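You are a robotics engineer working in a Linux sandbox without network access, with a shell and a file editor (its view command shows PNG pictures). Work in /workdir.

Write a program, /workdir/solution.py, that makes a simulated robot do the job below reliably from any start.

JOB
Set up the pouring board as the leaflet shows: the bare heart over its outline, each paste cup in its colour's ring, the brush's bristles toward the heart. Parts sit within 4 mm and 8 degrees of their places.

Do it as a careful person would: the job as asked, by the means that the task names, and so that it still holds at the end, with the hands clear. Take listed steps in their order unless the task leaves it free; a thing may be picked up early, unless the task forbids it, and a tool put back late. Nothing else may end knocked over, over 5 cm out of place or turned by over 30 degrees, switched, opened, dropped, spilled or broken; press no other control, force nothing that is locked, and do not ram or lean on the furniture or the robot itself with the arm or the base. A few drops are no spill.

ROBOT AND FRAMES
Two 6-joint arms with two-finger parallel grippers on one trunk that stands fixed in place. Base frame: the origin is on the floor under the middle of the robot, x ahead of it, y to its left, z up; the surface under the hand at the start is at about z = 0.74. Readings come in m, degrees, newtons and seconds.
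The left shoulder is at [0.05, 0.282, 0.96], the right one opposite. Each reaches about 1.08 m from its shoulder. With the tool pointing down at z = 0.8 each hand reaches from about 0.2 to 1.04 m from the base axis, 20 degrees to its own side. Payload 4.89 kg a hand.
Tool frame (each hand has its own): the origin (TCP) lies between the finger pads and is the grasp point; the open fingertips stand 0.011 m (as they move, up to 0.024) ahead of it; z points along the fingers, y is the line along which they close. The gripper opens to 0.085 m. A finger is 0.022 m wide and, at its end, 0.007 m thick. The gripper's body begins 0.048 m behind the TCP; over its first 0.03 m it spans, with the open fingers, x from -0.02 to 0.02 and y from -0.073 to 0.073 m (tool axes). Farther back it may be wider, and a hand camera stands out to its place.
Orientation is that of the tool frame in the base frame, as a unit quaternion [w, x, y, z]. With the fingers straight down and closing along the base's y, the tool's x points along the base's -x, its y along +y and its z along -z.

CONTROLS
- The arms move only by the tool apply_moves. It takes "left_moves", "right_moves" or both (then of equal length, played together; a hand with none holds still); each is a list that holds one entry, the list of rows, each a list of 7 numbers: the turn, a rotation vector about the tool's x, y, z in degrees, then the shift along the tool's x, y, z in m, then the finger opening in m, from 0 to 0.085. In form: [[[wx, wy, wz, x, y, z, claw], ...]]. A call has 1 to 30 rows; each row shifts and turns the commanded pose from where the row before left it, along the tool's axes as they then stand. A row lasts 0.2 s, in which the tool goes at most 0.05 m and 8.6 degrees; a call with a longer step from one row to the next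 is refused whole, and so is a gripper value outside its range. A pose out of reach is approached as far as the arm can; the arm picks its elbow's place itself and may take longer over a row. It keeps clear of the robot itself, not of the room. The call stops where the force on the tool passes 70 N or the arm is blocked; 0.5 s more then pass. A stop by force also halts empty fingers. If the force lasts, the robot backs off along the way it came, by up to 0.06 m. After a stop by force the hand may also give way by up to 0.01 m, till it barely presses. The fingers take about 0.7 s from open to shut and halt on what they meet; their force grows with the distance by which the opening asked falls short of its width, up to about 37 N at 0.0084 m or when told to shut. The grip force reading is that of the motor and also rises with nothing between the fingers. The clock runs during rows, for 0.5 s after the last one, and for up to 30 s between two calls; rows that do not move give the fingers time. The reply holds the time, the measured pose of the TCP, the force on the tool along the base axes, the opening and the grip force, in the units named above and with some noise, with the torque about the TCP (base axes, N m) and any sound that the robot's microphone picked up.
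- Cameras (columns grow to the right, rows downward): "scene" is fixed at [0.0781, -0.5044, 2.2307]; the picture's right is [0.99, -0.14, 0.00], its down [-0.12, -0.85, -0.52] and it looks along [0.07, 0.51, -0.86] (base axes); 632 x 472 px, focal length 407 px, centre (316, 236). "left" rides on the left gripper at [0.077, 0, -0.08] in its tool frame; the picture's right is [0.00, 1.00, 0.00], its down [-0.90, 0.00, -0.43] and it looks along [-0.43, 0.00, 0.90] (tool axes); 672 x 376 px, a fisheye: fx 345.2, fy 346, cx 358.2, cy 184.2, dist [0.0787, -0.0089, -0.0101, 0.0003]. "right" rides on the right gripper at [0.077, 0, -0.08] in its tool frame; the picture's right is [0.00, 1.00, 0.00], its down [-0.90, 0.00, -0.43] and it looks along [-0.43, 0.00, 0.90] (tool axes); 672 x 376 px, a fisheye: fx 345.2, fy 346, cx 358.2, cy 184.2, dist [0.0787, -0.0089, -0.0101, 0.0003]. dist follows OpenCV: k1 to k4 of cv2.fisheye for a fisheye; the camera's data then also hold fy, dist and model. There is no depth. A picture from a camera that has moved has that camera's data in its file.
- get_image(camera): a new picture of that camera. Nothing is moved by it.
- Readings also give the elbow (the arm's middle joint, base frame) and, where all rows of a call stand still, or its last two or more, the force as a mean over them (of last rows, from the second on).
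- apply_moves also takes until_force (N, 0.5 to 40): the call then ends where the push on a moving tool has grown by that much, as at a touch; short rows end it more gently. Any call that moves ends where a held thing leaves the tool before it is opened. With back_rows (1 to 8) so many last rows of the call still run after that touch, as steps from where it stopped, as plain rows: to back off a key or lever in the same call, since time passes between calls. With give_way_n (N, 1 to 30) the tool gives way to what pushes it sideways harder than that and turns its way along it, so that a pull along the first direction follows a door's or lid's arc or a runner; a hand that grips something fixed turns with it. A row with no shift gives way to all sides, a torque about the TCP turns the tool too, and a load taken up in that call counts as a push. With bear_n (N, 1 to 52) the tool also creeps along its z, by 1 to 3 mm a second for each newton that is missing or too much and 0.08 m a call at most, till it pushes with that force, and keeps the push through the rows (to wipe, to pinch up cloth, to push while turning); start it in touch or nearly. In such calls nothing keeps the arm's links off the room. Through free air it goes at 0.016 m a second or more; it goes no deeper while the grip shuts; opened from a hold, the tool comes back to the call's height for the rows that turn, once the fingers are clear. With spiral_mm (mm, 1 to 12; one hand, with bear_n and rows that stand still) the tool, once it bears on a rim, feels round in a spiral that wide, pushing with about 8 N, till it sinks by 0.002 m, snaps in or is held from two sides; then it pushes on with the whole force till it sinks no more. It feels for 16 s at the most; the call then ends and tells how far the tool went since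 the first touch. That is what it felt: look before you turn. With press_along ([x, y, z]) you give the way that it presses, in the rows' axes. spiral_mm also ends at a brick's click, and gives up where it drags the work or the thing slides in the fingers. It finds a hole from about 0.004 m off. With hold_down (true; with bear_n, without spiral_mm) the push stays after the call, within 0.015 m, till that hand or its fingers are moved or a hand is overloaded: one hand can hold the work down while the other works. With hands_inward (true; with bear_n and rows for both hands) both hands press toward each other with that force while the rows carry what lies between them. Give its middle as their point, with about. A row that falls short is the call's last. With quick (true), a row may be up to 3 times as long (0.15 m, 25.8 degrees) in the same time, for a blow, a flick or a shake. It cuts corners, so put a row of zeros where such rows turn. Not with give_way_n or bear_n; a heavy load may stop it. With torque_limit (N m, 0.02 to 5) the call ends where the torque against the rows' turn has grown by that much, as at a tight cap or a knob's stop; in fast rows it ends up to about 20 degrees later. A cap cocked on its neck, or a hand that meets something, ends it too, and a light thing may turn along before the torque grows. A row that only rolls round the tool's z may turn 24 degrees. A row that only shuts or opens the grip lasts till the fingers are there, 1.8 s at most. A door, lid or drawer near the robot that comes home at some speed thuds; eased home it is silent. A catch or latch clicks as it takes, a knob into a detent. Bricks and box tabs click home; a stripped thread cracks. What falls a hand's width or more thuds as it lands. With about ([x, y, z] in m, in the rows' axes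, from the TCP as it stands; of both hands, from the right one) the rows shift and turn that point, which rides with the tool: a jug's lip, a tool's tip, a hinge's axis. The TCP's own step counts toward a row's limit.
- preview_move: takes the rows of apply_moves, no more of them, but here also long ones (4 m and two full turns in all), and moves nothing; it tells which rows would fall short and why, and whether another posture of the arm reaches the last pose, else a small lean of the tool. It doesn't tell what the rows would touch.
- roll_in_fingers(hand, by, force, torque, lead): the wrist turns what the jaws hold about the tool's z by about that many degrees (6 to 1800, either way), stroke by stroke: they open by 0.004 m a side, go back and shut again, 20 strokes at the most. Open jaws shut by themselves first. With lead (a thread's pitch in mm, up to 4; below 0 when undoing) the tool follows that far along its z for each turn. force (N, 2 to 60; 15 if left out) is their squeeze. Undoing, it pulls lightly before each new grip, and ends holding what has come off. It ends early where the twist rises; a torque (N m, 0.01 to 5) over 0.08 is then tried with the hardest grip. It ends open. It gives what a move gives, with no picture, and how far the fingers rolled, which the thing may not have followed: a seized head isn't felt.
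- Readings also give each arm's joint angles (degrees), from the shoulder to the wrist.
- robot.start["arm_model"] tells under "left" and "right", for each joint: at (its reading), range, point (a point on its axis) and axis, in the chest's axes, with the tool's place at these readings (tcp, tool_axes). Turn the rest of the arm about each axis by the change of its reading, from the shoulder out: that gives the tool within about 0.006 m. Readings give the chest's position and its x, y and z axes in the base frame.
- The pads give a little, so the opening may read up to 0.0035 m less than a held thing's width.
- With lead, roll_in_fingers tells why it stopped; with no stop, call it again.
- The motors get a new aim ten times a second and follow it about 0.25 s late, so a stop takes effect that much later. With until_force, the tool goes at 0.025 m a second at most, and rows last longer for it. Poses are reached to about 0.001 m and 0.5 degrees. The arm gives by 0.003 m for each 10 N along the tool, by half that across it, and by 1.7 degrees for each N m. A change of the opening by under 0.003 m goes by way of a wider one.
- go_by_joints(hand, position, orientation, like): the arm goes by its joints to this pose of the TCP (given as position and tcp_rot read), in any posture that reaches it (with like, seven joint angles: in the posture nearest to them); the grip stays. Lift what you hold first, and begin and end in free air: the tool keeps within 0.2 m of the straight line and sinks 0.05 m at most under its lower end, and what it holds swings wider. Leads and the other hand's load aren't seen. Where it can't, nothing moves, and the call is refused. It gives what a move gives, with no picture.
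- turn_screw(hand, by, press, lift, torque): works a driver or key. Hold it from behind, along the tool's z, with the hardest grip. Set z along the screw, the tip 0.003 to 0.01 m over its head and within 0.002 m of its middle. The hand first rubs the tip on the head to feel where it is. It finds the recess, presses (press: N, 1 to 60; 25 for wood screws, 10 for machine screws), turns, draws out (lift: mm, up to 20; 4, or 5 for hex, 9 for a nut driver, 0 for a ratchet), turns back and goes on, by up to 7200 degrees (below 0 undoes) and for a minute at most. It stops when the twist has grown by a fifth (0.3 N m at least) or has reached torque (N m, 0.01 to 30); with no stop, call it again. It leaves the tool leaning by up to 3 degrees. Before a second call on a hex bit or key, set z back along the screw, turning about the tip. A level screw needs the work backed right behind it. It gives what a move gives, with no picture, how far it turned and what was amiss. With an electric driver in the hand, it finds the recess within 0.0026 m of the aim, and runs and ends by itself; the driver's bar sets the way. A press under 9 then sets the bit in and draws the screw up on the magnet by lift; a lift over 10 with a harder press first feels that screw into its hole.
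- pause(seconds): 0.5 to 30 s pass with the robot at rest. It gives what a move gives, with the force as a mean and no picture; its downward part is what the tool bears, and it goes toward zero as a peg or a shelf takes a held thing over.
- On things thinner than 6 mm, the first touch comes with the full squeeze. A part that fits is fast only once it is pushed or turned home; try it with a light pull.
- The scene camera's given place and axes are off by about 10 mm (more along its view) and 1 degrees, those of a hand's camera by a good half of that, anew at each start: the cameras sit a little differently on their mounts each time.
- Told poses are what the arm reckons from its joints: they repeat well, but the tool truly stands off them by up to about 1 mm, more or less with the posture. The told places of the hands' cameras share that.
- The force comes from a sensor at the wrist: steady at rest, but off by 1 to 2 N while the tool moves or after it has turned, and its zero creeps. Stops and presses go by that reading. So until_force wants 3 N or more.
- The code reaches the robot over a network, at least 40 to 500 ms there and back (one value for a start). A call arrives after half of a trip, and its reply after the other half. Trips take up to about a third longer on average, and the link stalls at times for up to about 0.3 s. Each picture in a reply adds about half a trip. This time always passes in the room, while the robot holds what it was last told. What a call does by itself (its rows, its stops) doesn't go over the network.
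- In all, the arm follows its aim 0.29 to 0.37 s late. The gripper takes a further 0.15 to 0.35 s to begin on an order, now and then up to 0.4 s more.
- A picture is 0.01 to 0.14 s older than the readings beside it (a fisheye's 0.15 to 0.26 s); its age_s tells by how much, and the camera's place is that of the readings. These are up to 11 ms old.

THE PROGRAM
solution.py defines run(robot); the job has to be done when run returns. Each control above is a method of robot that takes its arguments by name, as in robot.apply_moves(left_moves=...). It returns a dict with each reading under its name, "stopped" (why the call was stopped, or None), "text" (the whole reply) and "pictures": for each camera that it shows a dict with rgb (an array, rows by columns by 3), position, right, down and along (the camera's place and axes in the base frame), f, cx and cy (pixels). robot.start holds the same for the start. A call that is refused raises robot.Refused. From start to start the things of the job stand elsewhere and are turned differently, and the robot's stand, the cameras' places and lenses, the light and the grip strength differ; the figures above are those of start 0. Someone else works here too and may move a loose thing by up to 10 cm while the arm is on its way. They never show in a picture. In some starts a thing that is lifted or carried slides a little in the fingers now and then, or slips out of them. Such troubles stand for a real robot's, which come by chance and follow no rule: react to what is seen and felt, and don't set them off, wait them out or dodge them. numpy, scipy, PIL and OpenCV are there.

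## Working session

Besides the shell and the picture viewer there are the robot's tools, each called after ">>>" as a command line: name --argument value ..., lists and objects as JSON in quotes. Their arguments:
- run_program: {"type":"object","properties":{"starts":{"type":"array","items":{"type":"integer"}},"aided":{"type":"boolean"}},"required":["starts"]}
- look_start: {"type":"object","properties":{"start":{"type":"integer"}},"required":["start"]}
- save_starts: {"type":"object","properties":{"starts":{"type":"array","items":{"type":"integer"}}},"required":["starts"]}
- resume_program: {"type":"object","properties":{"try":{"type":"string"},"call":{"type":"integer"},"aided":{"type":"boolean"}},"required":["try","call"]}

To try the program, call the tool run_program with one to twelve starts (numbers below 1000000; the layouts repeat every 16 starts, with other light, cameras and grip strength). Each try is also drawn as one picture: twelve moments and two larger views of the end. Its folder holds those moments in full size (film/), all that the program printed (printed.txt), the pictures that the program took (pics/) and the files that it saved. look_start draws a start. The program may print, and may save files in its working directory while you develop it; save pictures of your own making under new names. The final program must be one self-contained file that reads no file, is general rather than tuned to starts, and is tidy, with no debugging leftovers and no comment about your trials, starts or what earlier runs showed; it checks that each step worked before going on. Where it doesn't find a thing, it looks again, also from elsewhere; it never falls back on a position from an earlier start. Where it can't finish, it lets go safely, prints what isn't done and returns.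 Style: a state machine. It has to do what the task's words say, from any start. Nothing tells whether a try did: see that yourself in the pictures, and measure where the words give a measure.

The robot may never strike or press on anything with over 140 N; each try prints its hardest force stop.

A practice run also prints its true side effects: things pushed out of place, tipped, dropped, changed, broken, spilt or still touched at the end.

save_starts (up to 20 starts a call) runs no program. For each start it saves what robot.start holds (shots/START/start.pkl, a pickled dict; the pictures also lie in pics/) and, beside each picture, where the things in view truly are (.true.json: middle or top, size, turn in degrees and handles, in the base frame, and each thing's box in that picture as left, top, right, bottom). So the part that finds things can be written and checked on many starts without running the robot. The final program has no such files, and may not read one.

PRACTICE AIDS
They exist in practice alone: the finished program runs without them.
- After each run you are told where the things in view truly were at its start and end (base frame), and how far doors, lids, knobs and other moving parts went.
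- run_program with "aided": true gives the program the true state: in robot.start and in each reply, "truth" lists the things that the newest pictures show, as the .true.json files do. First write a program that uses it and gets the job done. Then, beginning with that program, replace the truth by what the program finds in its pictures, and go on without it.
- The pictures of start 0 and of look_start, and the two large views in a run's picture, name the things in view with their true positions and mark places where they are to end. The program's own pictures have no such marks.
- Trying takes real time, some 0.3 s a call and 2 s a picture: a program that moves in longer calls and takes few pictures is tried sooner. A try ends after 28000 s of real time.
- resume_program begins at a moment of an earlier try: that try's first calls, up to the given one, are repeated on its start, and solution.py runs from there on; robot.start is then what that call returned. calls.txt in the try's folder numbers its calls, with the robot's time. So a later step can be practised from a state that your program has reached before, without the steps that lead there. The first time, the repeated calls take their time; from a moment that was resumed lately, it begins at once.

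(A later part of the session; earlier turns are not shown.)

View /workdir/v/a.png

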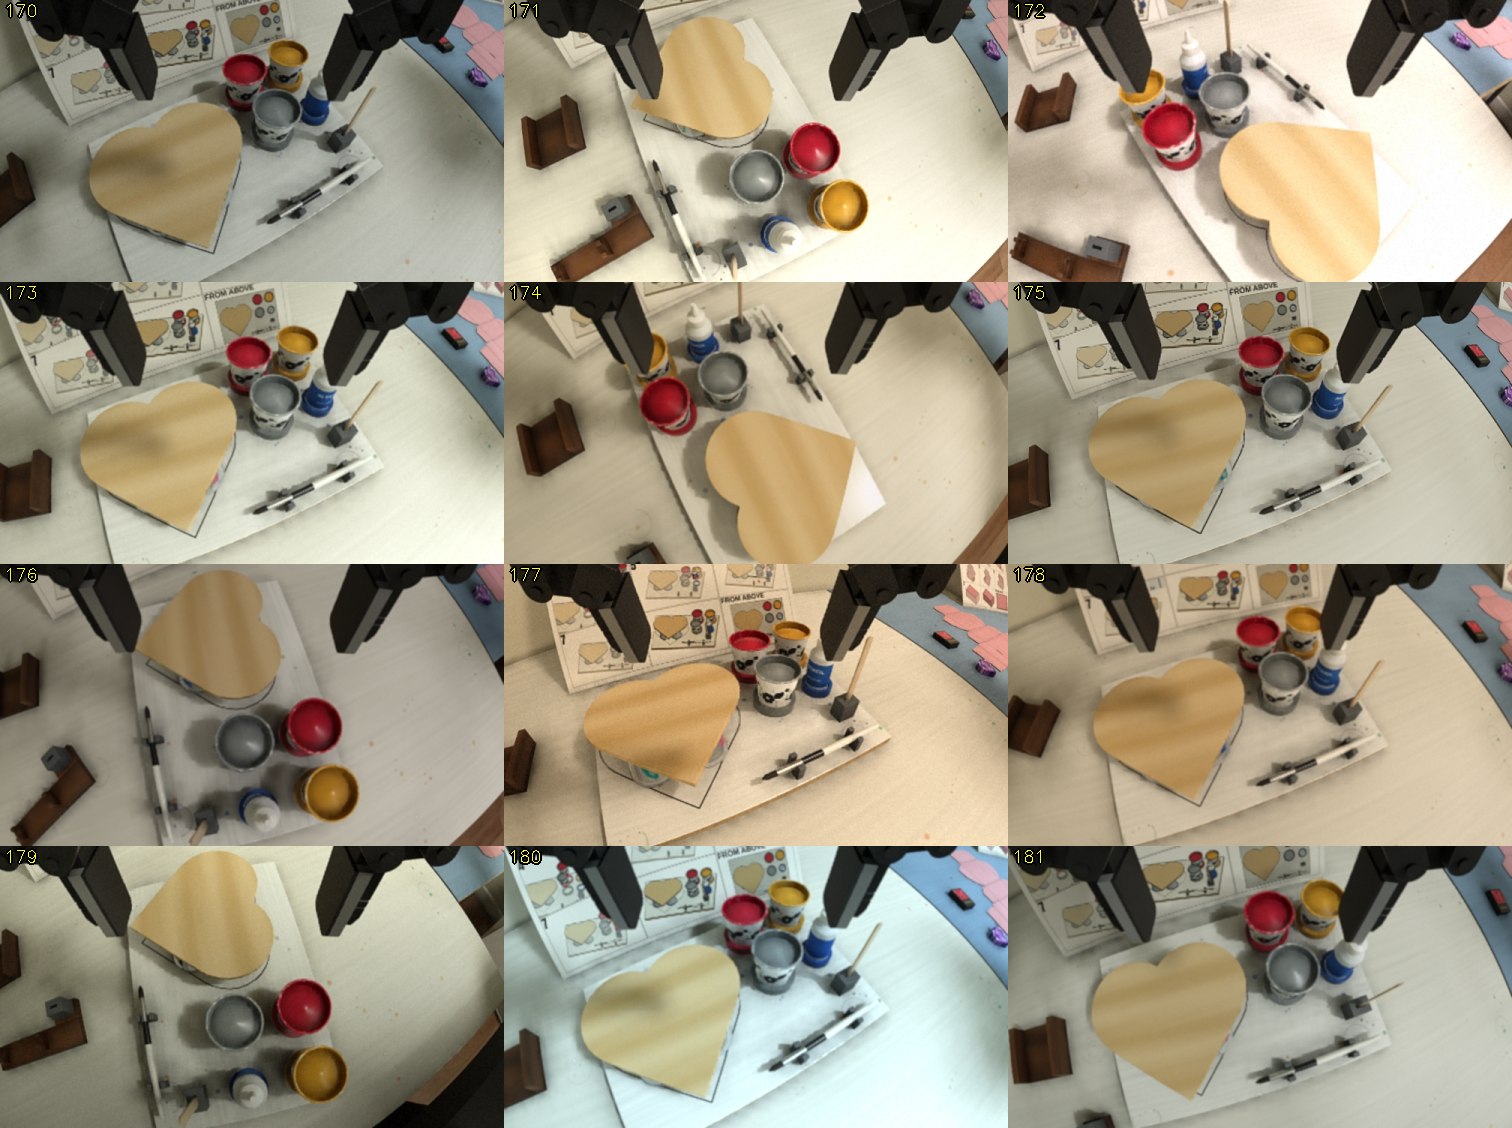

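```bash
cd /workdir; ls runs | tail -14; for d in runs/034*; do echo "== $d"; cat $d/printed.txt; done; grep -nE "open\(|pickle|imwrite|truth|np\.load|imread" solution.py
```

```text
033_start168
033_start169
034_start170
034_start171
034_start172
034_start173
034_start174
034_start175
034_start176
034_start177
034_start178
034_start179
034_start180
034_start181
== runs/034_start170
The pouring board is set up.
== runs/034_start171
APPROACH: the riser cup 3 is not where it was
The pouring board is set up.
== runs/034_start172
The pouring board is set up.
== runs/034_start173
CARRY: the right arm stopped in row 11 (right hand): the held thing left the tool; the commanded pose is now the measured one
AIM: the silver paste cup cannot be set down as it is held
CARRY: the left arm stopped in row 12 (left hand): the held thing left the tool; the commanded pose is now the measured one
The pouring board is set up.
== runs/034_start174
The pouring board is set up.
== runs/034_start175
The pouring board is set up.
== runs/034_start176
APPROACH: the riser cup 4 is not where it was
The pouring board is set up.
== runs/034_start177
APPROACH: the riser cup 2 is not where it was
The pouring board is set up.
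== runs/034_start178
The pouring board is set up.
== runs/034_start179
CARRY: the gold paste cup has slipped out of the fingers
The pouring board is set up.
== runs/034_start180
CARRY: the right arm stopped in row 13 (right hand): the held thing left the tool; the commanded pose is now the measured one
The pouring board is set up.
== runs/034_start181
APPROACH: the riser cup 3 is not where it was
The pouring board is set up.
```

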